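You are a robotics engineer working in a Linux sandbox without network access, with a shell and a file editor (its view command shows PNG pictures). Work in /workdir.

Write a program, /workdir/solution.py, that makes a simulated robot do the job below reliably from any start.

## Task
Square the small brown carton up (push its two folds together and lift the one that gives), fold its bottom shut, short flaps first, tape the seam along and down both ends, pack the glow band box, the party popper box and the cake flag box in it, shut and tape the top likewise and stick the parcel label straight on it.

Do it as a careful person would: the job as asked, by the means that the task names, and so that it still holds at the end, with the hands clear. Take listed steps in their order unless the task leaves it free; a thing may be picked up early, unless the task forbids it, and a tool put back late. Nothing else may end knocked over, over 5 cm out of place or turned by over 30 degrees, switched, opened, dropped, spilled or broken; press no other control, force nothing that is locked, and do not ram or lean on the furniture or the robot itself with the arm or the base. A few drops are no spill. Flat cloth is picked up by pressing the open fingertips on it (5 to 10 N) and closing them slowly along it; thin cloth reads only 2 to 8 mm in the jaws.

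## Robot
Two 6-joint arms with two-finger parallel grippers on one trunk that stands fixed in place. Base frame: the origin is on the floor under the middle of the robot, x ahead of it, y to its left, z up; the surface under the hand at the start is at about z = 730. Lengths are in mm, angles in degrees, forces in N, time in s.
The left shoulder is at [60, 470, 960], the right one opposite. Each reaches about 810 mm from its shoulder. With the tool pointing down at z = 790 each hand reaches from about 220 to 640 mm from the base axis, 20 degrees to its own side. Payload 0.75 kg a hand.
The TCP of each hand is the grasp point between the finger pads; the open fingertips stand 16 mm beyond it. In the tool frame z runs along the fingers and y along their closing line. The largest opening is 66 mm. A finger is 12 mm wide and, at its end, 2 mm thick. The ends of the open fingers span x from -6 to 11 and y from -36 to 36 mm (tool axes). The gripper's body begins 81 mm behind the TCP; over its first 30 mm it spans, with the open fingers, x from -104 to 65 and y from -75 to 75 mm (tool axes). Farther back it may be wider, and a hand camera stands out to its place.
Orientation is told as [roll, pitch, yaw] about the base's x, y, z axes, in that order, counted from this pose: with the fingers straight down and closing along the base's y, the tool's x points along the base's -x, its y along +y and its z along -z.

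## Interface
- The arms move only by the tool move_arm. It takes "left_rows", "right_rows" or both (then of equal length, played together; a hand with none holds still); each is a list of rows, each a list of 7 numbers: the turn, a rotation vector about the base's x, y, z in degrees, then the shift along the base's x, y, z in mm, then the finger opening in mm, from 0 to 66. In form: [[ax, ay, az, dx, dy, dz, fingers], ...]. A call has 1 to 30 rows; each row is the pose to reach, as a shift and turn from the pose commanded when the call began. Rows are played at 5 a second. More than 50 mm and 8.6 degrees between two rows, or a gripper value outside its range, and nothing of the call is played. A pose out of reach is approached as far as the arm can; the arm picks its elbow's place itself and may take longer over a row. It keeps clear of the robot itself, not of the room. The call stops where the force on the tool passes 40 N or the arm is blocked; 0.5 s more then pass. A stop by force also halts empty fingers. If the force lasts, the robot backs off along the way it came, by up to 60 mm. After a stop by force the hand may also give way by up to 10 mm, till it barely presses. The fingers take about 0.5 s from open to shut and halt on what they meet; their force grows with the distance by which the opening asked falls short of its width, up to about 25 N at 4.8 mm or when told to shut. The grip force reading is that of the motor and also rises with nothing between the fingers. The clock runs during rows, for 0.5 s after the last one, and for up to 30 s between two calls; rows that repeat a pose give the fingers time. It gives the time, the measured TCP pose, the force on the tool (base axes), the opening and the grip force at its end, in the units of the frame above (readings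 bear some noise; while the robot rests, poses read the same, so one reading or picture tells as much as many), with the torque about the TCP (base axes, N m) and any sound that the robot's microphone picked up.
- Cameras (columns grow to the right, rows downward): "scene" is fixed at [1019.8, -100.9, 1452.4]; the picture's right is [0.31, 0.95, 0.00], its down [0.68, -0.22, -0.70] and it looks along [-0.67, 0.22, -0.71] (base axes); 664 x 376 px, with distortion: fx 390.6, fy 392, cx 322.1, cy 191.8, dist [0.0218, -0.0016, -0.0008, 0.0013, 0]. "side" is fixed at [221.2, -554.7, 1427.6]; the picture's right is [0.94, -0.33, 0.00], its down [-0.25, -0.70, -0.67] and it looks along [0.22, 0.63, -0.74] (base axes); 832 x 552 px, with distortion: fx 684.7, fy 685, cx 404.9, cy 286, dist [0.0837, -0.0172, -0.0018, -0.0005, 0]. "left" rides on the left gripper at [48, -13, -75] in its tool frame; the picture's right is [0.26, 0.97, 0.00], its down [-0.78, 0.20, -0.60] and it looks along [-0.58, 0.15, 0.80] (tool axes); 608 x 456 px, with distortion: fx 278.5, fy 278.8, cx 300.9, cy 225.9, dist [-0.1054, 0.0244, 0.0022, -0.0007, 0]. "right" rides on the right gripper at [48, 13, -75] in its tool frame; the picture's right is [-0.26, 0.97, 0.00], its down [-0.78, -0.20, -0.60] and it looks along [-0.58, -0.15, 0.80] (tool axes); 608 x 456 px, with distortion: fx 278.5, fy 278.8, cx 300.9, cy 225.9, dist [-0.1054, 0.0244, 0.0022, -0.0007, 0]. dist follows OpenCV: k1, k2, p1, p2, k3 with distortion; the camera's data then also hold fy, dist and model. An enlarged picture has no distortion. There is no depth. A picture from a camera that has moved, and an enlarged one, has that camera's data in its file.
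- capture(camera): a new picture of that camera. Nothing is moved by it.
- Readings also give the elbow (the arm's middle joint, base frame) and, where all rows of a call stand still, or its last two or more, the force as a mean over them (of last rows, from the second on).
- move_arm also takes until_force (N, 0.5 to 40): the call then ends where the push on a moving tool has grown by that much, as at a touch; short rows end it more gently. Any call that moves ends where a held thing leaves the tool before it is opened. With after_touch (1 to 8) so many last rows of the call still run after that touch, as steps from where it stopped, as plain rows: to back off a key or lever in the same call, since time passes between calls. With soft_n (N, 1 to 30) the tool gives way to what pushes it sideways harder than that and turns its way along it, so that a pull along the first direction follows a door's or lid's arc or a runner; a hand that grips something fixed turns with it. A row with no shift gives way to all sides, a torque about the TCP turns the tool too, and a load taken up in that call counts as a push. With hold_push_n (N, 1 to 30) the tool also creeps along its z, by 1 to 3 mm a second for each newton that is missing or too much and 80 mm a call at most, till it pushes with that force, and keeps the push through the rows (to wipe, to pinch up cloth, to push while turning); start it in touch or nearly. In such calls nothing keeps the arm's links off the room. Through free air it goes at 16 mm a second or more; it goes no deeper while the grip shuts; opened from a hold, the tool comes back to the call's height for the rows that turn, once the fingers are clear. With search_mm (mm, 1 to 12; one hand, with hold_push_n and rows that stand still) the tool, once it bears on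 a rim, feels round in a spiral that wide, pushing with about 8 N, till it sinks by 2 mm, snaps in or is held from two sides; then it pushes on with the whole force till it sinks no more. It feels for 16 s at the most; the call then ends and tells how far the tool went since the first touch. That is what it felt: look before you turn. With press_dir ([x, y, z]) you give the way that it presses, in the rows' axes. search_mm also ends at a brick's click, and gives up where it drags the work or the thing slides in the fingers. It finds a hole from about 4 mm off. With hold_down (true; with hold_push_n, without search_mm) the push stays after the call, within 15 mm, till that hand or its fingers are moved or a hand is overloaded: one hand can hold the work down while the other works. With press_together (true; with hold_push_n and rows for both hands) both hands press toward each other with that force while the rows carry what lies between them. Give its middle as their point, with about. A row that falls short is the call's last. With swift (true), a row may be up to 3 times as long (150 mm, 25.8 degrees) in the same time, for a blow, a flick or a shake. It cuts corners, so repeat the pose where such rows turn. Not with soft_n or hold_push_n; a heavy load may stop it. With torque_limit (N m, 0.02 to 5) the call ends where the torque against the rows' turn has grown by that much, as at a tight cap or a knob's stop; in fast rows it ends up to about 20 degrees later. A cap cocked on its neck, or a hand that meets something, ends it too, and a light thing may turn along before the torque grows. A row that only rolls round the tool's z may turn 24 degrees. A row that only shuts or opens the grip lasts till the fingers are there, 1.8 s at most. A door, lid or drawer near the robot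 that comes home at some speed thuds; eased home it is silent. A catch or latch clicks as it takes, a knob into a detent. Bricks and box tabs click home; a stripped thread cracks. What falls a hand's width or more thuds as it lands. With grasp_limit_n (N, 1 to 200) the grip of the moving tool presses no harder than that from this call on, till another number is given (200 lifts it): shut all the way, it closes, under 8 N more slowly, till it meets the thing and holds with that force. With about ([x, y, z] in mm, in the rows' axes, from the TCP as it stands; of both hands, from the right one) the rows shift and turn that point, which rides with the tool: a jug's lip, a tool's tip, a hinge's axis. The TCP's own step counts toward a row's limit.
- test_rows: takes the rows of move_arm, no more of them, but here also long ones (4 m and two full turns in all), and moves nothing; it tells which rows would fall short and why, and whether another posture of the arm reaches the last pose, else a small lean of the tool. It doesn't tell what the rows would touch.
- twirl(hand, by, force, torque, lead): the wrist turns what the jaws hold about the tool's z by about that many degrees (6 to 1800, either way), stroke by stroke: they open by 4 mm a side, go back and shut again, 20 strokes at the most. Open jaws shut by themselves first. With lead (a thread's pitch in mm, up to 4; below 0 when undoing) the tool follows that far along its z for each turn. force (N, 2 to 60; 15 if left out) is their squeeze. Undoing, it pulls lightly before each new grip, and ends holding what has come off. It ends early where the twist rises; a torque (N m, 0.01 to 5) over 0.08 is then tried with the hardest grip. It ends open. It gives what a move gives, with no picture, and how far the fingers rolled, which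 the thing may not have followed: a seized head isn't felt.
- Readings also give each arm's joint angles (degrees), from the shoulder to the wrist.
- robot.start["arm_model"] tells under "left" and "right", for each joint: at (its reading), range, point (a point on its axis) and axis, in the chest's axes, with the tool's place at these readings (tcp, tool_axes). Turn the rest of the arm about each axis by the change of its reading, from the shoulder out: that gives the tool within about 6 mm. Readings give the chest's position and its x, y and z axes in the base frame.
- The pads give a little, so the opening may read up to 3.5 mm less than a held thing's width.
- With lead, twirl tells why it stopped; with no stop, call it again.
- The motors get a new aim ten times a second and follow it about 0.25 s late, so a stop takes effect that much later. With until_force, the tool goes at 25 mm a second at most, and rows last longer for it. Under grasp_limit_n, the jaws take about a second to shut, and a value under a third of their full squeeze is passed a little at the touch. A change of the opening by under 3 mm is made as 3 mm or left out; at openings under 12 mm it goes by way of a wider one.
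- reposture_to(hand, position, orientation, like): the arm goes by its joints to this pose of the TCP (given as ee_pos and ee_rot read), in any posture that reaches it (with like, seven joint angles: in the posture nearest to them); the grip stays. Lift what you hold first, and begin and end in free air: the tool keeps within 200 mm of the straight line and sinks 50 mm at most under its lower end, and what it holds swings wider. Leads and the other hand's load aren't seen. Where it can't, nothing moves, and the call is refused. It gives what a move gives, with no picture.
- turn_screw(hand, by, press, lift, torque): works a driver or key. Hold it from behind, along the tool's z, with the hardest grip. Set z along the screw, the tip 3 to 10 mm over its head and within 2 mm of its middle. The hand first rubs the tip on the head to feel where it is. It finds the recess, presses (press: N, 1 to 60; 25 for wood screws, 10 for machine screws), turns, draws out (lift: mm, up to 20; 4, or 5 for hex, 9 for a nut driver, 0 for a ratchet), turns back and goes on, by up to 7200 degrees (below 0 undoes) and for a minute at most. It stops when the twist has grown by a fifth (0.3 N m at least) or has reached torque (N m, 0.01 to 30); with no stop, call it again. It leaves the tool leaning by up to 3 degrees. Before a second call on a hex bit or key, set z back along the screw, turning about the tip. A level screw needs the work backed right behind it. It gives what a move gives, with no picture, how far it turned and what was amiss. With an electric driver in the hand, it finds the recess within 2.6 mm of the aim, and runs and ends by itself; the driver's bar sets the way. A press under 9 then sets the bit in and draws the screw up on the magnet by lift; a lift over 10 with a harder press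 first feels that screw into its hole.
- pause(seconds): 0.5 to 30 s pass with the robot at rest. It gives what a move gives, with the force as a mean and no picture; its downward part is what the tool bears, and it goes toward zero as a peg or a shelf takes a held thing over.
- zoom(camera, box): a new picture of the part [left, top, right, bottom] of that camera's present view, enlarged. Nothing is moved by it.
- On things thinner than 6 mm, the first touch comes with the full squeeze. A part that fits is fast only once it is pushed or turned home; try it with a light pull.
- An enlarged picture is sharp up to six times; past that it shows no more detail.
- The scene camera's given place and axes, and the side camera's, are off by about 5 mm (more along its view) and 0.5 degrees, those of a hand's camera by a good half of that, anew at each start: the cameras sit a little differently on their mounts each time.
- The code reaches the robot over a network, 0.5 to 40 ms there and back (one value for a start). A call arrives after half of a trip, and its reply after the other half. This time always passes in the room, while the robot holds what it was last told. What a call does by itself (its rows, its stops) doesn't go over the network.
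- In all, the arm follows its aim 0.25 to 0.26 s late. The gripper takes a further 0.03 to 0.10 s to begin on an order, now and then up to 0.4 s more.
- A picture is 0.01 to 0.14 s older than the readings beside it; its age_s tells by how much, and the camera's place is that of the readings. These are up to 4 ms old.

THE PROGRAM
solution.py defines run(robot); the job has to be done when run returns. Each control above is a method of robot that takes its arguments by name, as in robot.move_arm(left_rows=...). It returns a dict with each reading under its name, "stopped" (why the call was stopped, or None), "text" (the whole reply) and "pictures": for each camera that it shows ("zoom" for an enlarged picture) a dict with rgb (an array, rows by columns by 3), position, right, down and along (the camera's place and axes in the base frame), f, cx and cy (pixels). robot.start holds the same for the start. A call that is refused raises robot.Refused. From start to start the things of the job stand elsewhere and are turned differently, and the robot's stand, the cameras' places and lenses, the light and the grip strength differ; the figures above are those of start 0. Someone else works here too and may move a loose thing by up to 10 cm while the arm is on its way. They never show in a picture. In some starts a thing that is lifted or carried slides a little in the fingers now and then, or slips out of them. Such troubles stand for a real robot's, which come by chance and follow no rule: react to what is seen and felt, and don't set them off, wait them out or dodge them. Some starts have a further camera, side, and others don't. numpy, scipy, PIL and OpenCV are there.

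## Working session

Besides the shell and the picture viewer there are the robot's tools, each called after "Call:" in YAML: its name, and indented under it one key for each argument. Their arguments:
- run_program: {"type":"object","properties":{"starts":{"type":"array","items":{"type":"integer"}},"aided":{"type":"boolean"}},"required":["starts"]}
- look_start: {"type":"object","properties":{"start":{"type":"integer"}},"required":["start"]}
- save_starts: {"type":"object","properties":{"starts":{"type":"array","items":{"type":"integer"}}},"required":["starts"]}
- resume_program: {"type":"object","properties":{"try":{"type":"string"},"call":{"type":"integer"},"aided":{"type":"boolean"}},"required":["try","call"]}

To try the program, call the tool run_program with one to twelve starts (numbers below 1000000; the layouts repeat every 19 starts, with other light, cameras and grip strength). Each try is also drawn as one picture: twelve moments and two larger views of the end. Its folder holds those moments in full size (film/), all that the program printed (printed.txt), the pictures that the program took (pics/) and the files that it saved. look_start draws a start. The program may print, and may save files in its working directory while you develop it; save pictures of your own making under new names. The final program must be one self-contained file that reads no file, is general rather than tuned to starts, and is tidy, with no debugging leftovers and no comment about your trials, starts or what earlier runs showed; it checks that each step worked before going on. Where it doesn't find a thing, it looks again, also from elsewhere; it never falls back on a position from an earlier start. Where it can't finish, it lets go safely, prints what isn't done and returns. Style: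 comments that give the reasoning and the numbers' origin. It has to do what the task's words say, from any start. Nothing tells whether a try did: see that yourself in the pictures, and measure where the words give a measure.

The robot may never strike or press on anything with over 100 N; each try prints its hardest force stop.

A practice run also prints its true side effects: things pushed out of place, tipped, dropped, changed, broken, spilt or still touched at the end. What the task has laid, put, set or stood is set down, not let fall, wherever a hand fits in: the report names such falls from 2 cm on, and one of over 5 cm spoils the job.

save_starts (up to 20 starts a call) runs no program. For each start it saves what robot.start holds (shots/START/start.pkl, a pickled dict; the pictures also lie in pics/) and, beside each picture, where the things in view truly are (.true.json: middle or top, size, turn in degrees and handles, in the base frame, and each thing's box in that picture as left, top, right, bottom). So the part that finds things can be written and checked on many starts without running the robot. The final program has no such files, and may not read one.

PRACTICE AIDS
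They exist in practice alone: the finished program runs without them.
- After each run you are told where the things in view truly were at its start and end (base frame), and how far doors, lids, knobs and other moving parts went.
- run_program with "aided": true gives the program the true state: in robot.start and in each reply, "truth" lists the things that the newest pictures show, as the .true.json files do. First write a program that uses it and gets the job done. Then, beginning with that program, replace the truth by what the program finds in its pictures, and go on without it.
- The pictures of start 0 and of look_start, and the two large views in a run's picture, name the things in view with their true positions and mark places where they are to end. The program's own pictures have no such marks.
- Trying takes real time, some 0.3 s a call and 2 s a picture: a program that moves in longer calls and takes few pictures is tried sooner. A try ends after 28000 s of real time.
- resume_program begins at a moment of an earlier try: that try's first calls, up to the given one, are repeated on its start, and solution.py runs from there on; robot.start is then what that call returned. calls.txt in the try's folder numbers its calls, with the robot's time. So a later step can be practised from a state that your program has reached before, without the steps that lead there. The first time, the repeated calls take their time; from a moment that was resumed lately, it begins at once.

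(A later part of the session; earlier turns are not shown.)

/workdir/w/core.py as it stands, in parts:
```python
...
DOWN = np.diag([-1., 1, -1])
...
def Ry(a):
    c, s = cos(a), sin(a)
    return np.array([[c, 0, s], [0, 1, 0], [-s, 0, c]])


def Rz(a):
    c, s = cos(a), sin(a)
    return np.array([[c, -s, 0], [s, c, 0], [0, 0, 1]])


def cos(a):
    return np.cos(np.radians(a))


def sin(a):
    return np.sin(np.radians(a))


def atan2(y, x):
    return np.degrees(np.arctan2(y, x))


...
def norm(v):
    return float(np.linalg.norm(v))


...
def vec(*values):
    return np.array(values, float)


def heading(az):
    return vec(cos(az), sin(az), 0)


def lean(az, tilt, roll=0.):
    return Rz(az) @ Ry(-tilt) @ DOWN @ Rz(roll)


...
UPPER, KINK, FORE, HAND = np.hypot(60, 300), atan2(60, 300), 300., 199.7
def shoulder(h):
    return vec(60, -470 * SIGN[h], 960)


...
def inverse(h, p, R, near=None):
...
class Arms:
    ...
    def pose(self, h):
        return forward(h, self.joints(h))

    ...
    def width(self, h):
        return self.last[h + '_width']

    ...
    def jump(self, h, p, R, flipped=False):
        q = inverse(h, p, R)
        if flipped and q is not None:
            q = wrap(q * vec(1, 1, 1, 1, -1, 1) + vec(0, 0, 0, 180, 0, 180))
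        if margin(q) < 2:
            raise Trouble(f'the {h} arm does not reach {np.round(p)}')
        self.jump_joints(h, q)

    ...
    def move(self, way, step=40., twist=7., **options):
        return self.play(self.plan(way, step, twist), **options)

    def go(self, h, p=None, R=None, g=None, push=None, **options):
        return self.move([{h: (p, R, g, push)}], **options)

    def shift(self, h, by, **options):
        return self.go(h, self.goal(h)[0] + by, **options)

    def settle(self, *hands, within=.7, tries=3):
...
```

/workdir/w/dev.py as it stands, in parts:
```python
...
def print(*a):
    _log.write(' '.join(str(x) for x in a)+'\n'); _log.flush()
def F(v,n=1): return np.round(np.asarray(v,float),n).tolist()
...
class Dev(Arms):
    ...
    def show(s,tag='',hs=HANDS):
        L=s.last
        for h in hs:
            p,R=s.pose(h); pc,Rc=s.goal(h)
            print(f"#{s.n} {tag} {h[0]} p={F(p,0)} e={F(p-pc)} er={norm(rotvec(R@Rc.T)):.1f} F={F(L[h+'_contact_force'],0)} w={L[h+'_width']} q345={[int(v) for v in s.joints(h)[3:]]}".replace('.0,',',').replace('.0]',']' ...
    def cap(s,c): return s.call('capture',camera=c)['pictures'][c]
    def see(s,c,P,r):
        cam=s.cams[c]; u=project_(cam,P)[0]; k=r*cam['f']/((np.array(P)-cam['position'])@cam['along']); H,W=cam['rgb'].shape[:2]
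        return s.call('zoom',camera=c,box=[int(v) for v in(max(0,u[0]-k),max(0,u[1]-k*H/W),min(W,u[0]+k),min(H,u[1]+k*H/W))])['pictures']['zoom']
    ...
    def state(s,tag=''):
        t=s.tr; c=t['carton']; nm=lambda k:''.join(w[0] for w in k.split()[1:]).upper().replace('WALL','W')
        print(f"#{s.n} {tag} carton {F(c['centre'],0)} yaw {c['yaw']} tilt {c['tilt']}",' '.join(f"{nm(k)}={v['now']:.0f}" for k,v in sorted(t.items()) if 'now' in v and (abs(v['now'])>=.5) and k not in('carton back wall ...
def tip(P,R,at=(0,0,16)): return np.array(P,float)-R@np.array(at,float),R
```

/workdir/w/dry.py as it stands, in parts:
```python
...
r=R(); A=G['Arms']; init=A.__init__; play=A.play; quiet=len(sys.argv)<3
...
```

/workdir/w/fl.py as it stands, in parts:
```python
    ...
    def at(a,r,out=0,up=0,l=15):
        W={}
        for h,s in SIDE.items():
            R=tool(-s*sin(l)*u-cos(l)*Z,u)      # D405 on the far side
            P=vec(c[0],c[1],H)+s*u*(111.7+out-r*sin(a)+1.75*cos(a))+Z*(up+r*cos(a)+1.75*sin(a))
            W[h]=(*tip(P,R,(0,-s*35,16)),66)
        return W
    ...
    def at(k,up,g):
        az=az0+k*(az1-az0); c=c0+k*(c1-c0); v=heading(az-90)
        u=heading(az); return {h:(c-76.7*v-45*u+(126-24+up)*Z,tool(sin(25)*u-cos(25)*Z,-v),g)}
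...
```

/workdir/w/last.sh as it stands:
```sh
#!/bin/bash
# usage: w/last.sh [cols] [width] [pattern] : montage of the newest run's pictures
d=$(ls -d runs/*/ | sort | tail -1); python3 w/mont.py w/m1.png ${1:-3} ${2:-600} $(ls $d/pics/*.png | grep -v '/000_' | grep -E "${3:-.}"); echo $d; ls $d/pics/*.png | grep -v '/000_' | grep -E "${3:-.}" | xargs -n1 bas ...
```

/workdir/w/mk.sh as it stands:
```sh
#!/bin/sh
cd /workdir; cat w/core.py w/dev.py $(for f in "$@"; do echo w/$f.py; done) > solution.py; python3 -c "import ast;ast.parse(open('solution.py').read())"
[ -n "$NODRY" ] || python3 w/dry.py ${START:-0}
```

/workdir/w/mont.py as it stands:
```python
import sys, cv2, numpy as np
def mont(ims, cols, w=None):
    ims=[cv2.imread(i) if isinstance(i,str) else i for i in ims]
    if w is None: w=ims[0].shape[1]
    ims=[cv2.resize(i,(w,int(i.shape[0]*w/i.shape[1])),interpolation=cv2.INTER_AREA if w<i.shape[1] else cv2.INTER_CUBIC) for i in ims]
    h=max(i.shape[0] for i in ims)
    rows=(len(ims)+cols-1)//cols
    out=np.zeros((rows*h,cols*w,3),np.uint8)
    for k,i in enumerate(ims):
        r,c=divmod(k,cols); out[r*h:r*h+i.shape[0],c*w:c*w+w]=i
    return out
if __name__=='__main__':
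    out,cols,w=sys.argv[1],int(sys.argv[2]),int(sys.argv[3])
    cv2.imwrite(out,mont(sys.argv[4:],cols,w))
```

View /workdir/start0/pics/000_scene.png

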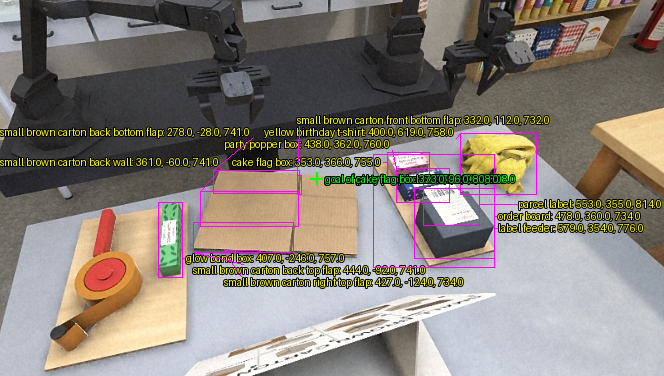

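View /workdir/start0/pics/000_side.png

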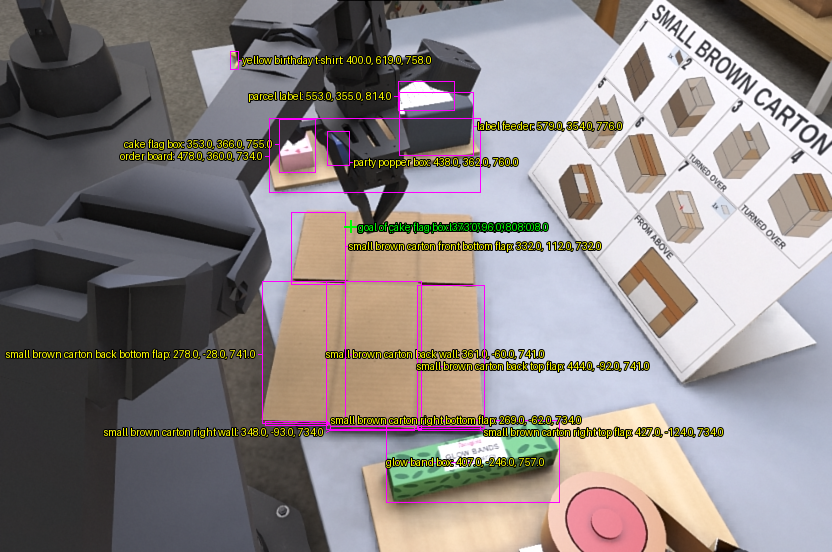

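```bash
cd /workdir; for r in 003 004 005 006 007 008 009 010; do echo $r; ls runs/${r}_start0/pics | grep png | tr '\n' ' '; echo; done; cat runs/036_start0/log.txt | tail -30; cat w/e5.py w/e6.py w/e7.py
```

```text
003
000_left.png 000_right.png 000_scene.png 000_side.png 001_zoom.png 002_zoom.png 003_zoom.png 007_right.png 008_zoom.png 014_right.png 015_zoom.png 021_right.png 022_zoom.png 029_right.png 030_zoom.png 033_right.png 034_zoom.png 
004
000_left.png 000_right.png 000_scene.png 000_side.png 001_zoom.png 002_zoom.png 003_zoom.png 004_zoom.png 008_right.png 012_right.png 015_right.png 019_right.png 022_right.png 026_right.png 029_right.png 033_right.png 037_right.png 041_right.png 044_right.png 048_right.png 051_right.png 055_right.png 059_right.png 062_right.png 066_right.png 069_right.png 073_right.png 077_right.png 081_right.png 084_right.png 088_right.png 092_right.png 095_right.png 099_right.png 102_right.png 106_right.png 109_right.png 113_right.png 116_right.png 120_right.png 124_left.png 128_left.png 131_left.png 135_left.png 138_left.png 141_left.png 145_left.png 148_left.png 152_left.png 155_left.png 159_left.png 162_left.png 166_left.png 169_left.png 173_left.png 176_left.png 179_left.png 183_left.png 186_left.png 189_left.png 192_left.png 196_left.png 199_left.png 202_left.png 206_left.png 209_left.png 212_left.png 216_left.png 219_left.png 222_left.png 225_left.png 229_left.png 
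005
000_left.png 000_right.png 000_scene.png 000_side.png 024_right.png 025_zoom.png 030_right.png 031_zoom.png 035_right.png 036_zoom.png 041_right.png 042_zoom.png 
006
000_left.png 000_right.png 000_scene.png 000_side.png 004_right.png 008_right.png 010_right.png 011_zoom.png 014_right.png 
007
000_left.png 000_right.png 000_scene.png 000_side.png 008_right.png 011_right.png 013_right.png 015_right.png 017_right.png 018_zoom.png 019_zoom.png 023_right.png 027_right.png 028_zoom.png 029_zoom.png 
008
030_zoom.png 034_right.png 036_right.png 038_right.png 040_right.png 041_zoom.png 043_right.png 046_right.png 048_right.png 049_zoom.png 051_right.png 052_zoom.png 
009
031_zoom.png 034_right.png 036_right.png 038_right.png 041_right.png 043_right.png 044_zoom.png 045_zoom.png 047_right.png 049_right.png 
010
000_left.png 000_right.png 000_scene.png 000_side.png 006_scene.png 008_scene.png 010_scene.png 012_scene.png 014_scene.png 016_scene.png 018_scene.png 020_scene.png 022_scene.png 024_scene.png 026_scene.png 028_scene.png 032_scene.png 
#127 grip carton [315.0, 27.0, 856.0] yaw -88.0 tilt 90 BTF=1 FTF=0 LBF=98 LW=88 RBF=97 RW=88
#127 grip l p=[379,193,1024] e=[2,0.1,4.9] er=0.6 F=[2,-3,-3] w=66.0 q345=[11,73,35]
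#127 grip r p=[320,-19,956] e=[-2,1.4,-1.8] er=0.4 F=[-0,-1,6] w=2.5 q345=[18,55,-45]
#135 turned carton [340.0, -69.0, 856.0] yaw -27.0 tilt 90 BTF=1 LBF=98 LW=87 RBF=97 RW=87
#135 turned l p=[379,193,1026] e=[2,0.1,6.8] er=0.7 F=[2,-2,-1] w=66.0 q345=[12,73,35]
#135 turned r p=[381,-91,1019] e=[2.7,-2.3,0.8] er=0.4 F=[-12,-11,-5] w=40.5 q345=[23,103,-107]
[ 3.74821071e+02 -6.59799595e-01  8.56000000e+02] 153.0
#143 20 carton [341.0, -68.0, 856.0] yaw -27.0 tilt 90 BBF=16 BTF=1 FBF=21 LBF=98 LW=87 RBF=97 RW=87
#143 20 l p=[424,89,961] e=[4.3,1.9,3.9] er=0.7 F=[-4,12,2] w=65.0 q345=[24,77,6]
#143 20 r p=[331,-88,960] e=[1.4,0.3,3] er=0.7 F=[-8,-14,2] w=65.0 q345=[4,45,77]
#145 30 carton [342.0, -68.0, 856.0] yaw -27.0 tilt 90 BBF=27 BTF=1 FBF=30 LBF=98 LW=87 RBF=97 RW=87
#145 30 l p=[420,81,957] e=[4,0.6,4.5] er=0.9 F=[5,4,9] w=65.5 q345=[24,76,7]
#145 30 r p=[335,-81,956] e=[1.6,0.4,4] er=0.7 F=[-7,-13,4] w=65.2 q345=[4,45,77]
#147 60 carton [341.0, -69.0, 856.0] yaw -27.0 tilt 90 BBF=62 FBF=61 FTF=1 LBF=98 LW=88 RBF=97 RW=88
#147 60 l p=[407,61,932] e=[-1.6,-4.9,1.8] er=0.7 F=[4,-3,10] w=66.0 q345=[27,72,6]
#147 60 r p=[344,-65,935] e=[2.8,2.4,4.4] er=0.9 F=[5,3,12] w=66.0 q345=[6,38,76]
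#149 90 carton [341.0, -69.0, 856.0] yaw -27.0 tilt 90 BBF=91 BTF=1 FBF=91 FTF=1 LBF=98 LW=89 RBF=97 RW=89
#149 90 l p=[404,59,906] e=[-1.3,-0.3,0.7] er=0.5 F=[1,-0,16] w=66.0 q345=[29,69,3]
#149 90 r p=[344,-61,909] e=[0,-0.2,2.8] er=0.3 F=[2,2,16] w=66.0 q345=[8,33,74]
#151 press carton [341.0, -69.0, 856.0] yaw -27.0 tilt 90 BBF=91 BTF=1 FBF=91 FTF=1 LBF=99 LW=89 RBF=100 RW=89
#151 press l p=[404,59,906] e=[-1.3,-0.4,0.4] er=0.5 F=[6,-7,24] w=66.0 q345=[29,68,2]
#151 press r p=[344,-61,908] e=[-0.1,-0.4,2.7] er=0.3 F=[6,7,21] w=66.0 q345=[8,33,74]
#153 off carton [342.0, -68.0, 856.0] yaw -27.0 tilt 90 BBF=49 BTF=1 FBF=49 LBF=98 LW=88 RBF=97 RW=88
#153 off l p=[433,110,1000] e=[2.4,0.8,-3.2] er=0.5 F=[1,-1,-5] w=66.0 q345=[23,85,7]
#153 off r p=[320,-111,1004] e=[1,-0.7,0.5] er=0.8 F=[1,1,-5] w=66.0 q345=[4,52,78]
def run(robot):
    b=TBot(robot,resume=('007_start0',25)); h='right'; az=100; d=Rz(az)[:,0]; ih=inhand(47.5,(53,-13,39))
    P=np.array([380,-140,755.])
    b.go(h,*guntool(P+[0,0,60],az,45,ih)); b.go(h,*guntool(P+[0,0,10],az,45,ih)); gun(b,'above')
    for z in (0,-6,-12,-18): b.go(h,*guntool(P+[0,0,z],az,45,ih)); gun(b,f'z{z}'); print(b.tr['red tape gun'])
    b.see('scene',P+[0,20,20],100);b.see('side',P+[0,20,20],100)
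    for s in (20,50,100):
        b.go(h,*guntool(P+[0,0,-18]+s*d,az,45,ih),step=8); gun(b,f's{s}')
    b.see('scene',P+[0,40,30],150)
    b.go(h,*guntool(P+[0,0,40]+100*d,az,45,ih),step=8); gun(b,f'up'); b.see('scene',P+[0,40,30],150); b.state()
TIP=np.array([0,0,16.])
def tip(P,R): return np.array(P,float)-R@TIP,R
def st(b,tag=''):
    b.cap('scene'); b.state(); b.show(tag)
def run(robot):
    b=TBot(robot); C=np.array([415,80,730.]); az=69; u=Rz(az)[:,0]; Z=np.array([0,0,1.])
    Rr=lean(az,20); Rl=lean(az+180,35)
    def both(l,r,**k): return b.path([{'left':(*tip(l,Rl),50),'right':(*tip(r,Rr),50)}],**k)
    L=C+110*u; F0=C-260*u
    b.jump('left',*tip(L+20*u+150*Z,Rl)); b.jump('right',*tip(F0-20*u+150*Z,Rr))
    both(L+20*u+40*Z,F0-17*u+40*Z); both(L+20*u+7*Z,F0-17*u+5*Z); st(b,'down')
    both(L+5*u+7*Z,F0-5*u+5*Z); st(b,'near')
    both(L+0*u+7*Z,F0+3*u+5*Z); st(b,'push')
    for a in (5,10,20,35,50,65,80,90):
        P=C-110*u+(140 if a>12 else 146)*(-np.cos(np.radians(a))*u+np.sin(np.radians(a))*Z)+5*Z
        Rr=lean(az,20+min(a,60)*.6)
        both(L+7*Z,P,step=10); st(b,f'a{a}')
    b.by('right',-40*u,step=10); st(b,'back'); b.by('right',-40*u,step=10); b.wait(5); st(b,'back')
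def run(robot):
    b=Dev(robot); C=vec(415,80,730); az=69; u=heading(az)
    Rl=lean(az+180,30); Rr=lean(az,25,90)
    L=C+110*u; F0=C-260*u
    LT=(11,0,16); RT=(0,0,16)
    def both(l,r,**k): return b.move([{'left':(*tip(l,Rl,LT),50),'right':(*tip(r,Rr,RT),0)}],**k)
    def st(t): b.see('scene',C-70*u+40*Z,260); b.state(t); b.show(t)
    b.jump('left',*tip(L+25*u+150*Z,Rl)); b.jump('right',*tip(F0-12*u+150*Z,Rr)); b.show('jump')
    both(L+25*u+30*Z,F0-12*u+30*Z); b.show('above'); b.settle(*HANDS); b.show('settled')
    both(L+25*u+2*Z,F0-12*u+2*Z,step=10); st('down'); b.settle(*HANDS); b.show('settled')
    both(L+15*u+2*Z,F0+3*u+2*Z,step=4); st('near')
    both(L+13*u+2*Z,F0+10*u+2*Z,step=4); st('push'); b.see('side',F0,60)
    for a in (8,15,25,40,60,80,90):
        P=C-110*u+138*(-cos(a)*u+sin(a)*Z)+0*Z
        Rr=lean(az,25+min(a,60)*.5,90); Rl=lean(az+180,30+a*.25)
        both(L+12*u+2*Z,P,step=10); st(f'a{a}')
    b.shift('right',-40*u,step=10); st('back'); b.shift('right',-40*u,step=10); b.wait(5); st('back')
```

```bash
cd /workdir; python3 w/mont.py w/m1.png 3 640 runs/004_start0/pics/00[1-4]_zoom.png runs/007_start0/pics/028_zoom.png runs/007_start0/pics/029_zoom.png
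```

```text
(no output)
```

View /workdir/w/m1.png

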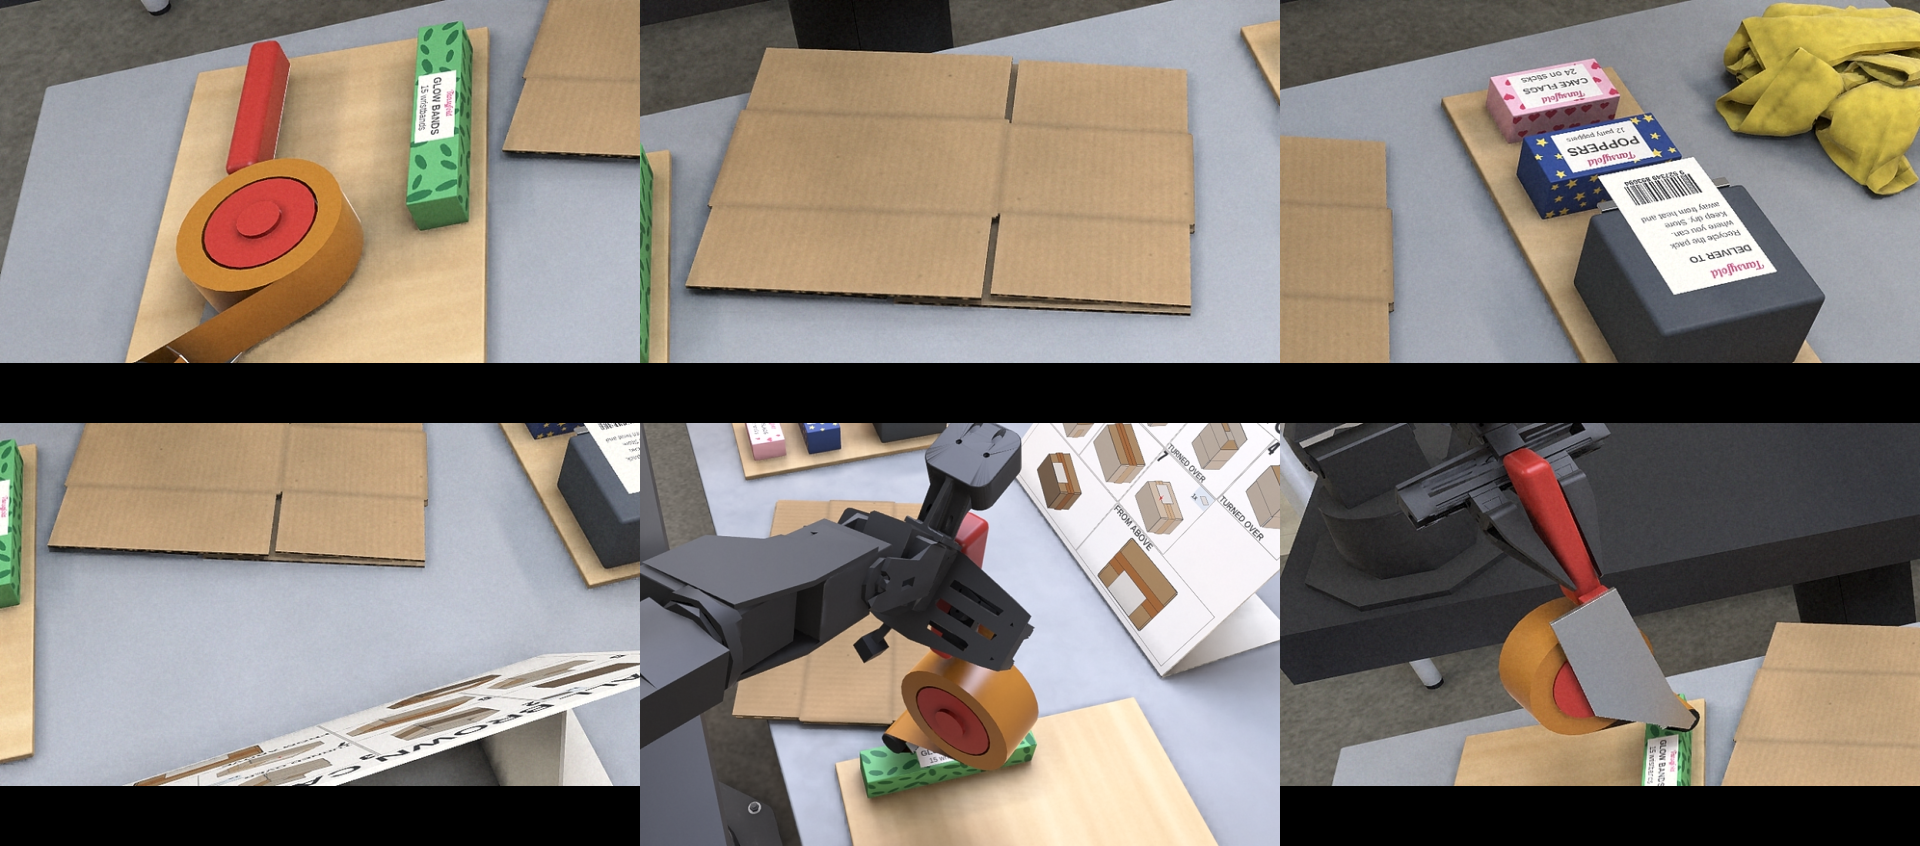

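```bash
cd /workdir; python3 w/mont.py w/m1.png 4 480 runs/003_start0/pics/0[0-3][0-9]_zoom.png runs/008_start0/pics/0*_zoom.png
```

```text
(no output)
```

View /workdir/w/m1.png

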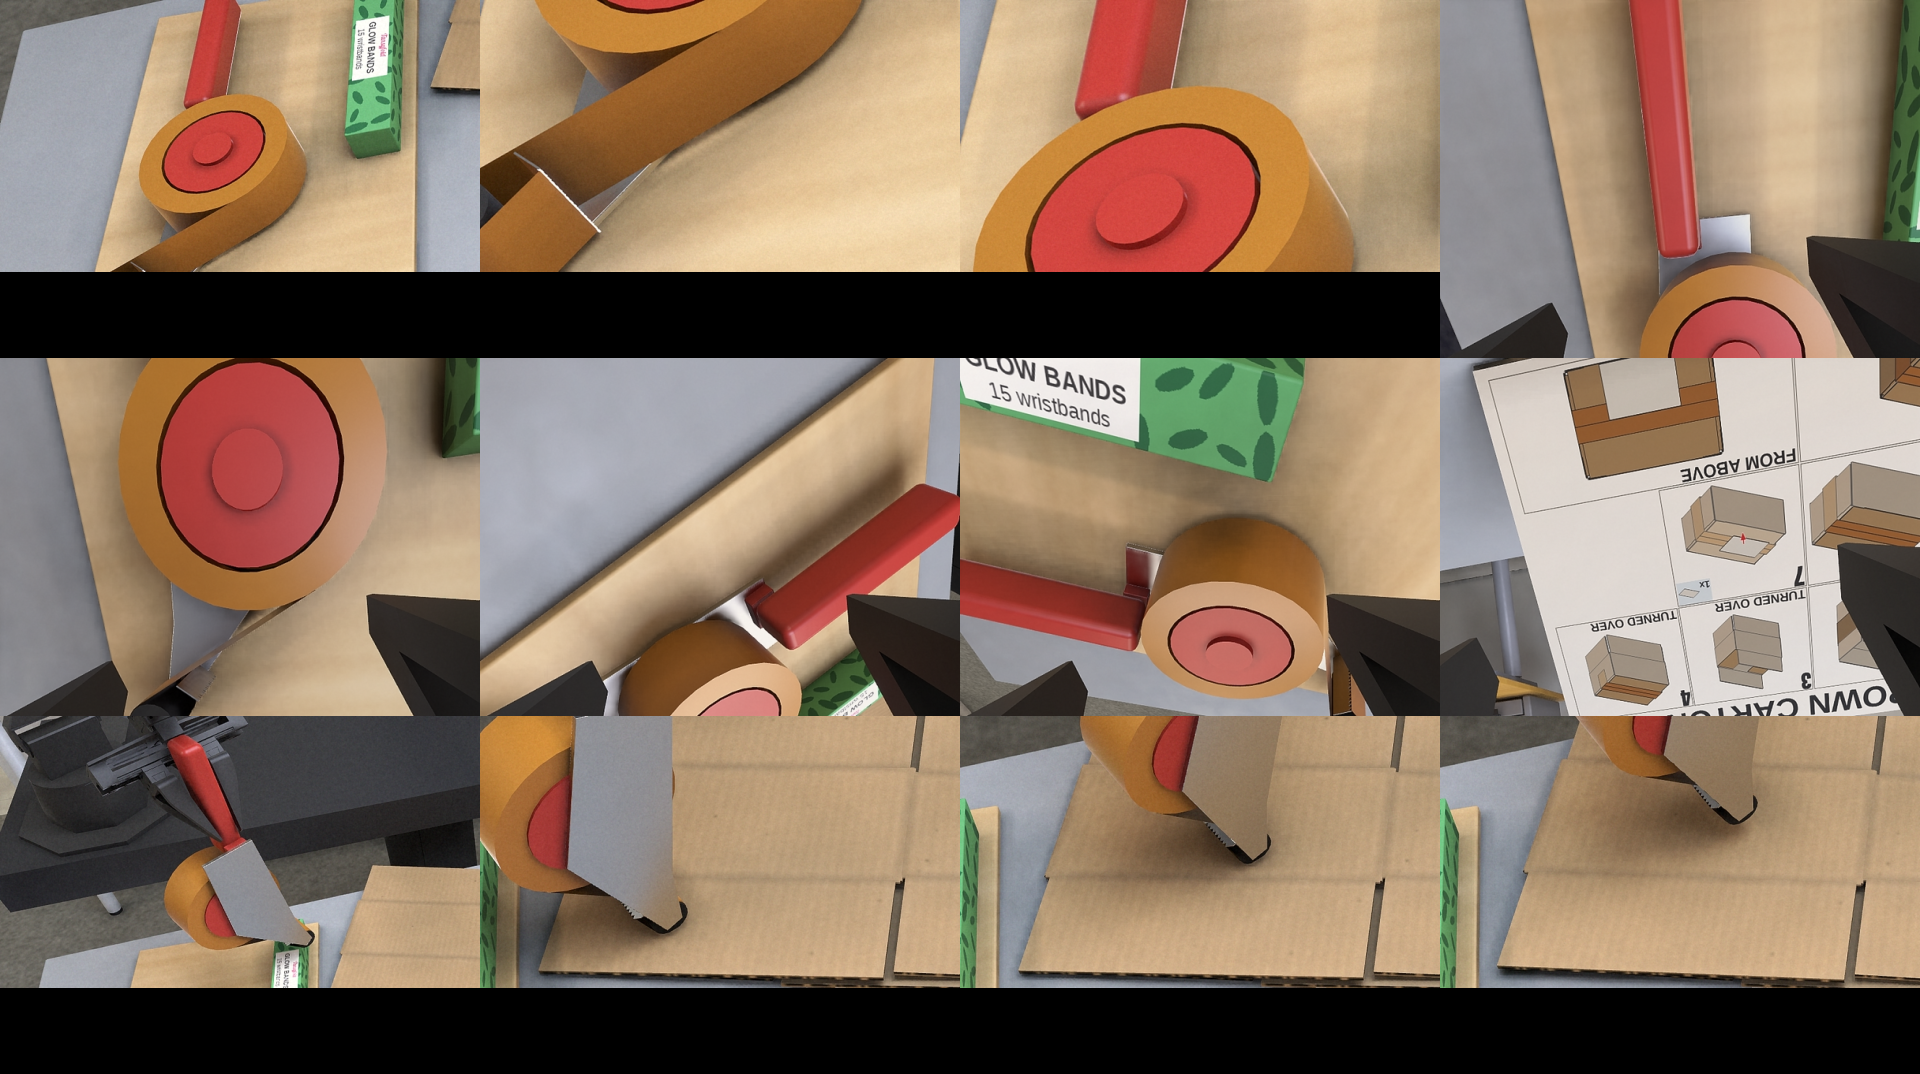

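```bash
cd /workdir; cat > w/gl.py <<'E'
ROLLER=vec(143,-58,0)
def inhand(beta=48,o=(53,-13,39)):
    c,s=cos(beta),sin(beta); return vec(*o),np.array([[c,0,s],[0,-1,0],[s,0,-c]]).T
def gunR(az,al):
    d=heading(az); x=-(cos(al)*d+sin(al)*Z); y=-sin(al)*d+cos(al)*Z
    return np.column_stack([x,y,np.cross(x,y)])
def guntool(P,az,al,ih):
    o,Q=ih; R=gunR(az,al)@Q.T; return np.array(P,float)-R@(o+Q@ROLLER),R
def roller(b,ih):
    o,Q=ih; p,R=b.pose('right'); return p+R@(o+Q@ROLLER)
def gunstate(b,tag=''):
    t=b.tr['red tape gun']; p,R=b.pose('right'); d=R.T@(np.array(t['centre'])-t['handles'][0])
    print(f'#{b.n}',tag,'gun c',F(R.T@(t['centre']-p)),'h',F(R.T@(t['handles'][0]-p)),'beta',F(atan2(d[2],d[0])),'yw',F(atan2(-d[1],np.hypot(d[0],d[2]))),'yaw',t['yaw'],'tilt',t['tilt'],'w',b.width('right'))
def take_gun(b,G,yaw):
    h='right'; A=Rz(yaw); P=G+A@vec(-56,-18,-5); R=A@DOWN@Rz(-179.9)
    b.jump(h,P+150*Z,A@DOWN@Rz(-90)); b.go(h,None,R,twist=8); b.go(h,P+35*Z,g=50); b.go(h,P,step=10); b.settle(h)
    b.go(h,g=0); b.go(h); b.show('shut',[h])
    N=G+A@vec(150,-18,-29)
    b.move([{h:(N+A@Ry(a)@A.T@(P-N)+10*Z,)} for a in(10,20,30,40,55,70)],step=12); b.shift(h,vec(-40,0,50))
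    b.cap('right'); gunstate(b,'lifted')
E
cat > w/e20.py <<'E'
def run(robot):
    b=Dev(robot,resume=('036_start0',153)); c=vec(377,0,856); az=153; u=heading(az); v=heading(az-90)
    def st(t): b.cap('scene'); b.state(t); b.show(t)
    print(b.tr['red tape gun'])
    take_gun(b,vec(454,-370,768),-5)
    R=lean(az+180,22); at=lambda up,f=0:{'left':(*tip(c+85*u+(52+up)*Z,R,(7,0,16)),66,-f*Z)}
    b.jump('left',*at(110)['left'][:2]); b.move([at(60)]); b.settle('left'); b.move([at(25,6),at(0,14),at(0,20)],step=6); st('held')
    ih=inhand(); W=c-(113.7+12)*u
    b.go('right',vec(420,-250,1060),lean(30,0,-90),twist=8); b.go('right',None,lean(45,42,0)); 
    b.go('right',*guntool(W-40*u+30*Z,az,95,ih)); b.go('right',*guntool(W-15*u+0*Z,az,95,ih)); b.settle('right'); st('near'); gunstate(b)
    print(b.tr['red tape gun']); b.see('scene',W+40*Z,150); b.see('side',W+40*Z,200)
E
w/mk.sh gl e20
```

```text
  File "solution.py", line 243, in go
    return self.move([{h: (p, R, g, push)}], **options)
           ~~~~~~~~~^^^^^^^^^^^^^^^^^^^^^^^^^^^^^^^^^^^
  File "solution.py", line 240, in move
    return self.play(self.plan(way, step, twist), **options)
                     ~~~~~~~~~^^^^^^^^^^^^^^^^^^
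  File "solution.py", line 207, in plan
    raise Trouble(f'the {h} arm does not reach {np.round(p)} {q[h]}')
Trouble: the right arm does not reach [ 587.  -92. 1089.] None
```

```bash
cd /workdir; cat > /tmp/t.py <<'E'
exec(open('w/core.py').read()); exec(open('w/gl.py').read())
ih=inhand()
for az in (140,153,165,180):
  for cx,cy in((377,0),(350,-30)):
    c=vec(cx,cy,856); u=heading(az); out=[]
    for P,al in((c-140*u,95),(c-126*u+50*Z,95),(c-126*u+50*Z,110),(c-110*u+64*Z,80),(c+64*Z,80),(c+110*u+64*Z,60),(c+126*u,39),(c+126*u,20)):
        p,R=guntool(P,az,al,ih); w=norm(p-HAND*R[:,2]-shoulder('right')); q=inverse('right',p,R)
        out.append(f"{w:.0f}"+('' if q is None else f"[{q[3]:.0f},{q[4]:.0f},{q[5]:.0f}]"))
    print(az,cx,cy,*out)
E
python3 /tmp/t.py
```

```text
140 377 0 531[21,51,-25] 552[18,59,-20] 566[35,67,-25] 547[-5,57,-7] 551[-16,60,9] 613 639 674
140 350 -30 497[24,48,-29] 520[20,56,-23] 534[38,64,-31] 515[-5,53,-7] 520[-18,57,11] 586[-45,82,23] 613 649
153 377 0 581[27,66,-35] 598[25,76,-28] 628 568[7,61,-25] 547[-3,57,-10] 559[-40,68,16] 559[-63,74,28] 584[-76,84,22]
153 350 -30 547[30,60,-40] 564[27,67,-34] 595[40,82,-30] 536[8,56,-26] 515[-4,53,-8] 532[-43,67,21] 535[-64,75,34] 562[-76,86,29]
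165 377 0 628 640 684 592[16,70,-37] 550[9,58,-28] 511[-35,54,8] 482[-68,60,35] 494[-82,73,40]
165 350 -30 592[33,75,-44] 606 650 559[18,62,-41] 517[9,54,-28] 485[-38,55,13] 460[-69,63,40] 475[-81,76,43]
180 377 0 683 692 749 626 560[22,65,-47] 460[-21,42,-13] 387[-77,44,40] 377[-95,63,55]
180 350 -30 647 657 713 591[26,76,-53] 527[23,60,-49] 434[-25,42,-7] 365[-77,48,43] 360[-92,67,56]
```

```bash
cd /workdir; sed -i 's/b.go(.right.,\*guntool(W-40\*u+30\*Z,az,95,ih)); b.go(.right.,\*guntool(W-15\*u+0\*Z,az,95,ih))/b.go("right",*guntool(W-35*u-70*v+0*Z,az,90,ih)); b.go("right",*guntool(W-15*u+0*Z,az,95,ih))/' w/e20.py; w/mk.sh gl e20
```

```text
dry ok 20
```

Call:
resume_program:
  try: "036_start0"
  call: 153
  aided: true

```text
start 0: the program ran to its end; ended at 304 s after 28 calls; force stops 0; side effects: ship carton back bottom is still touched; ship carton front bottom is still touched; ship gun is still touched; picture: runs/037_start0/film.png
truly, at the start (base frame, mm): small brown carton middle [415.0, 80.0, 732.0], turned -111.0 degrees; glow band box middle [407.0, -246.0, 757.0], turned -5.0 degrees; small brown carton inside top [373.0, 96.0, 808.0], turned -111.0 degrees; party popper box middle [438.0, 362.0, 760.0], turned -93.0 degrees; cake flag box middle [353.0, 366.0, 755.0], turned -93.0 degrees; parcel label middle [553.0, 355.0, 814.0], turned -93.0 degrees; small brown carton back wall middle [361.0, -60.0, 741.0], turned to 178.0 degrees (shut 90.0, open 0.0); small brown carton right wall middle [348.0, -93.0, 734.0], turned to 2.0 degrees (shut 90.0, open 0.0); small brown carton back bottom flap middle [278.0, -28.0, 741.0], turned to 0.0 degrees (shut 90.0, open 0.0); small brown carton back top flap middle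 [444.0, -92.0, 741.0], turned to 0.0 degrees (shut 90.0, open 0.0); small brown carton right bottom flap middle [269.0, -62.0, 734.0], turned to -0.0 degrees (shut 90.0, open 0.0); small brown carton right top flap middle [427.0, -124.0, 734.0], turned to -0.0 degrees (shut 90.0, open 0.0); order board middle [478.0, 360.0, 734.0], turned -93.0 degrees; label feeder middle [579.0, 354.0, 776.0], turned -93.0 degrees; yellow birthday t-shirt middle [400.0, 619.0, 758.0], its own corners (two of the hem, then the upper outer ends) [[337.0, 637.0, 732.0], [366.0, 550.0, 732.0], [396.0, 523.0, 731.0], [356.0, 701.0, 731.0]], the middle of its top edge [500.0, 598.0, 732.0], 20% lying open; small brown carton front bottom flap middle [332.0, 112.0, 732.0], turned to 0.0 degrees (shut 90.0, open 0.0)
truly, at the end (base frame, mm): small brown carton middle [341.0, -67.0, 857.0], turned -27.0 degrees; glow band box middle [407.0, -246.0, 757.0], turned -5.0 degrees; small brown carton inside top [376.0, 1.0, 902.0], turned -27.0 degrees; party popper box middle [438.0, 362.0, 760.0], turned -93.0 degrees; cake flag box middle [353.0, 366.0, 755.0], turned -93.0 degrees; parcel label middle [553.0, 355.0, 814.0], turned -93.0 degrees; small brown carton left bottom flap middle [312.0, 32.0, 898.0], turned to 97.9 degrees (shut 90.0, open 0.0); small brown carton left wall middle [280.0, 51.0, 856.0], turned to 87.4 degrees (shut 90.0, open 0.0); red tape gun middle [568.0, -88.0, 988.0], turned 152.0 degrees; small brown carton front bottom flap middle [358.0, -33.0, 907.0], turned to 90.5 degrees (shut 90.0, open 0.0); small brown carton back bottom flap middle [399.0, 33.0, 907.0], turned to 90.5 degrees (shut 90.0, open 0.0); small brown carton back wall middle [417.0,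 67.0, 857.0], turned to 92.6 degrees (shut 90.0, open 0.0); small brown carton left top flap middle [280.0, 50.0, 771.0], turned to -0.0 degrees (shut 90.0, open 0.0); small brown carton right bottom flap middle [445.0, -33.0, 900.0], turned to 97.0 degrees (shut 90.0, open 0.0); small brown carton front top flap middle [342.0, -68.0, 768.0], turned to -0.2 degrees (shut 90.0, open 0.0); small brown carton back top flap middle [417.0, 66.0, 768.0], turned to 1.0 degrees (shut 90.0, open 0.0)
truly, parts that move: small brown carton back wall turns from 90 (shut) to 0 (open) degrees: 178 at the start, 91.4 to 178 on the way, 92.6 at the end; small brown carton right wall turns from 90 (shut) to 0 (open) degrees: 2 at the start, 2 to 88.6 on the way, 87.5 at the end; small brown carton back bottom flap turns from 90 (shut) to 0 (open) degrees: 0 at the start, 0 to 90.8 on the way, 90.5 at the end; small brown carton back top flap turns from 90 (shut) to 0 (open) degrees: 0 at the start, 0 to 1.2 on the way, 1 at the end; small brown carton right bottom flap turns from 90 (shut) to 0 (open) degrees: -0 at the start, -0 to 100.3 on the way, 97 at the end; small brown carton right top flap turns from 90 (shut) to 0 (open) degrees: -0 at the start, -0 to -0 on the way, -0 at the end; small brown carton front bottom flap turns from 90 (shut) to 0 (open) degrees: 0 at the start, -0.8 to 90.7 on the way, 90.5 at the end; small brown carton left bottom flap turns from 90 (shut) to 0 (open) degrees: 97.9 at the start, 97.7 to 98.6 on the way, 97.9 at the end
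```

```bash
cd /workdir; cat runs/037_start0/log.txt; w/last.sh 2 800 zoom
```

```text
{'name': 'red tape gun', 'centre': [454.0, -370.0, 768.0], 'size': [307.0, 125.0, 58.0], 'yaw': -5.0, 'tilt': 0, 'foot_top_z': [739.0, 797.0], 'handles': [[360.0, -379.0, 768.0]]}
#161 shut r p=[396,-384,762] e=[-0.3,-1.3,-1] er=0.3 F=[-0,0,5] w=21.8 q345=[0,34,-160]
#164 lifted gun c [47.9, -23.9, 41.8] h [-12.8, -6.6, -28.4] beta 49.2 yw 10.6 yaw -6.0 tilt 50 w 21.8
#171 held carton [341.0, -68.0, 856.0] yaw -27.0 tilt 90 BBF=90 BTF=1 FBF=90 LBF=98 LW=88 RBF=97 RW=88
#171 held l p=[300,39,926] e=[-1.7,0.4,0.4] er=0.3 F=[3,-6,22] w=65.0 q345=[-17,52,47]
#171 held r p=[510,-395,994] e=[-4.3,1.7,-7.2] er=1.8 F=[10,1,-4] w=21.8 q345=[0,86,-165]
#179 near carton [341.0, -67.0, 857.0] yaw -27.0 tilt 90 BBF=90 BTF=1 FBF=90 LBF=98 LW=87 RBF=97 RW=88
#179 near l p=[300,40,926] e=[-2.2,1.3,0.5] er=0.5 F=[3,-5,22] w=65.0 q345=[-17,52,47]
#179 near r p=[565,-80,1054] e=[0.5,0.3,-4.4] er=0.4 F=[-15,-9,-10] w=21.8 q345=[27,65,-34]
#179  gun c [47.7, -12.3, 45.2] h [-14.0, 4.9, -25.4] beta 48.9 yw 10.4 yaw 152.0 tilt 90 w 21.8
{'name': 'red tape gun', 'centre': [568.0, -88.0, 988.0], 'size': [307.0, 125.0, 58.0], 'yaw': 152.0, 'tilt': 90, 'foot_top_z': [829.0, 1147.0], 'handles': [[560.0, -85.0, 1083.0]]}
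runs/037_start0/
218_zoom.png 219_zoom.png 
```

View /workdir/w/m1.png

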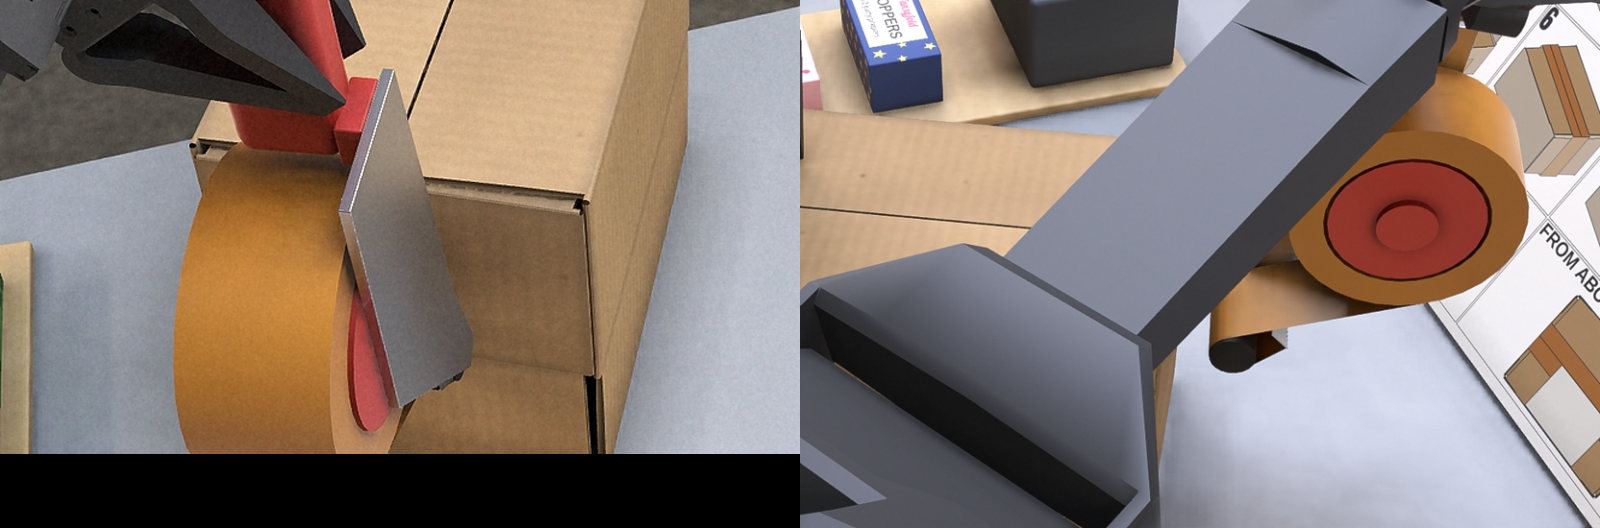

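```bash
cd /workdir; cat > w/e21.py <<'E'
def run(robot):
    b=Dev(robot,resume=('037_start0',179)); c=vec(376,1,856); az=153; u=heading(az); v=heading(az-90)
    ih=inhand(48.5,(48,-12.5,44)); W=c-(113.7+12)*u; T=908.5+12-856
    def st(t,P=None):
        b.see('scene',roller(b,ih)+20*Z,170); b.state(t); b.show(t,['right']); r=roller(b,ih)-c; print('   roller u,v,z',F([r@u,r@v,r[2]])); gunstate(b); print('  ',[k for k in b.tr if 'ape' in k])
    def at(P,al,f=(0,0,0)): return {'right':(*guntool(P,az,al,ih),0,np.array(f,float))}
    b.move([at(W-3*u,95),at(W,95,3*u)],step=4); st('touch')
    b.move([at(W,95,6*u)],step=4); st('press')
    b.move([at(W+25*Z,95,6*u)],step=4); st('up25')
    E=c-113.7*u+52.5*Z
    b.move([at(W+52*Z,92,6*u)]+[at(E+12*(-cos(a)*u+sin(a)*Z),92-a/9,6*(cos(a)*u-sin(a)*Z)) for a in(30,60,90)],step=4); st('edge')
    b.move([at(c-60*u+T*Z,80,-8*Z)],step=6); st('top')
    print(b.last['text'])
E
w/mk.sh gl e21
```

```text
dry ok 10
```

Call:
resume_program:
  try: "037_start0"
  call: 179
  aided: true

```text
start 0: the program ran to its end; ended at 317 s after 10 calls; force stops 0; side effects: ship carton back bottom is still touched; ship carton front bottom is still touched; ship gun is still touched; picture: runs/038_start0/film.png
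truly, at the start (base frame, mm): small brown carton middle [415.0, 80.0, 732.0], turned -111.0 degrees; glow band box middle [407.0, -246.0, 757.0], turned -5.0 degrees; small brown carton inside top [373.0, 96.0, 808.0], turned -111.0 degrees; party popper box middle [438.0, 362.0, 760.0], turned -93.0 degrees; cake flag box middle [353.0, 366.0, 755.0], turned -93.0 degrees; parcel label middle [553.0, 355.0, 814.0], turned -93.0 degrees; small brown carton back wall middle [361.0, -60.0, 741.0], turned to 178.0 degrees (shut 90.0, open 0.0); small brown carton right wall middle [348.0, -93.0, 734.0], turned to 2.0 degrees (shut 90.0, open 0.0); small brown carton back bottom flap middle [278.0, -28.0, 741.0], turned to 0.0 degrees (shut 90.0, open 0.0); small brown carton back top flap middle [444.0, -92.0, 741.0], turned to 0.0 degrees (shut 90.0, open 0.0); small brown carton right bottom flap middle [269.0, -62.0, 734.0], turned to -0.0 degrees (shut 90.0, open 0.0); small brown carton right top flap middle [427.0, -124.0, 734.0], turned to -0.0 degrees (shut 90.0, open 0.0); order board middle [478.0, 360.0, 734.0], turned -93.0 degrees; label feeder middle [579.0, 354.0, 776.0], turned -93.0 degrees; yellow birthday t-shirt middle [400.0, 619.0, 758.0], its own corners (two of the hem, then the upper outer ends) [[337.0, 637.0, 732.0], [366.0, 550.0, 732.0], [396.0, 523.0, 731.0], [356.0, 701.0, 731.0]], the middle of its top edge [500.0, 598.0, 732.0], 20% lying open; small brown carton front bottom flap middle [332.0, 112.0, 732.0], turned to 0.0 degrees (shut 90.0, open 0.0)
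truly, at the end (base frame, mm): small brown carton middle [341.0, -67.0, 857.0], turned -27.0 degrees; glow band box middle [407.0, -246.0, 757.0], turned -5.0 degrees; small brown carton inside top [375.0, 2.0, 902.0], turned -27.0 degrees; party popper box middle [438.0, 362.0, 760.0], turned -93.0 degrees; cake flag box middle [353.0, 366.0, 755.0], turned -93.0 degrees; parcel label middle [553.0, 355.0, 814.0], turned -93.0 degrees; small brown carton left bottom flap middle [312.0, 33.0, 898.0], turned to 97.9 degrees (shut 90.0, open 0.0); small brown carton left wall middle [279.0, 51.0, 856.0], turned to 87.5 degrees (shut 90.0, open 0.0); red tape gun middle [474.0, -57.0, 1070.0], turned -36.0 degrees; small brown carton front bottom flap middle [358.0, -33.0, 908.0], turned to 90.5 degrees (shut 90.0, open 0.0); small brown carton back bottom flap middle [399.0, 33.0, 908.0], turned to 90.5 degrees (shut 90.0, open 0.0); small brown carton back wall middle [416.0, 67.0, 857.0], turned to 92.5 degrees (shut 90.0, open 0.0); small brown carton left top flap middle [280.0, 51.0, 771.0], turned to -0.0 degrees (shut 90.0, open 0.0); small brown carton right bottom flap middle [445.0, -32.0, 900.0], turned to 97.0 degrees (shut 90.0, open 0.0); small brown carton front top flap middle [341.0, -67.0, 769.0], turned to -0.4 degrees (shut 90.0, open 0.0); small brown carton back top flap middle [417.0, 66.0, 769.0], turned to 1.2 degrees (shut 90.0, open 0.0)
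truly, parts that move: small brown carton back wall turns from 90 (shut) to 0 (open) degrees: 178 at the start, 92.5 to 178 on the way, 92.5 at the end; small brown carton right wall turns from 90 (shut) to 0 (open) degrees: 2 at the start, 2 to 87.5 on the way, 87.5 at the end; small brown carton back bottom flap turns from 90 (shut) to 0 (open) degrees: 0 at the start, 0 to 90.5 on the way, 90.5 at the end; small brown carton back top flap turns from 90 (shut) to 0 (open) degrees: 0 at the start, 0 to 1.2 on the way, 1.2 at the end; small brown carton right bottom flap turns from 90 (shut) to 0 (open) degrees: -0 at the start, -0 to 97 on the way, 97 at the end; small brown carton right top flap turns from 90 (shut) to 0 (open) degrees: -0 at the start, -0 to -0 on the way, -0 at the end; small brown carton front bottom flap turns from 90 (shut) to 0 (open) degrees: 0 at the start, 0 to 90.5 on the way, 90.5 at the end; small brown carton left bottom flap turns from 90 (shut) to 0 (open) degrees: 97.9 at the start, 97.9 to 97.9 on the way, 97.9 at the end
```

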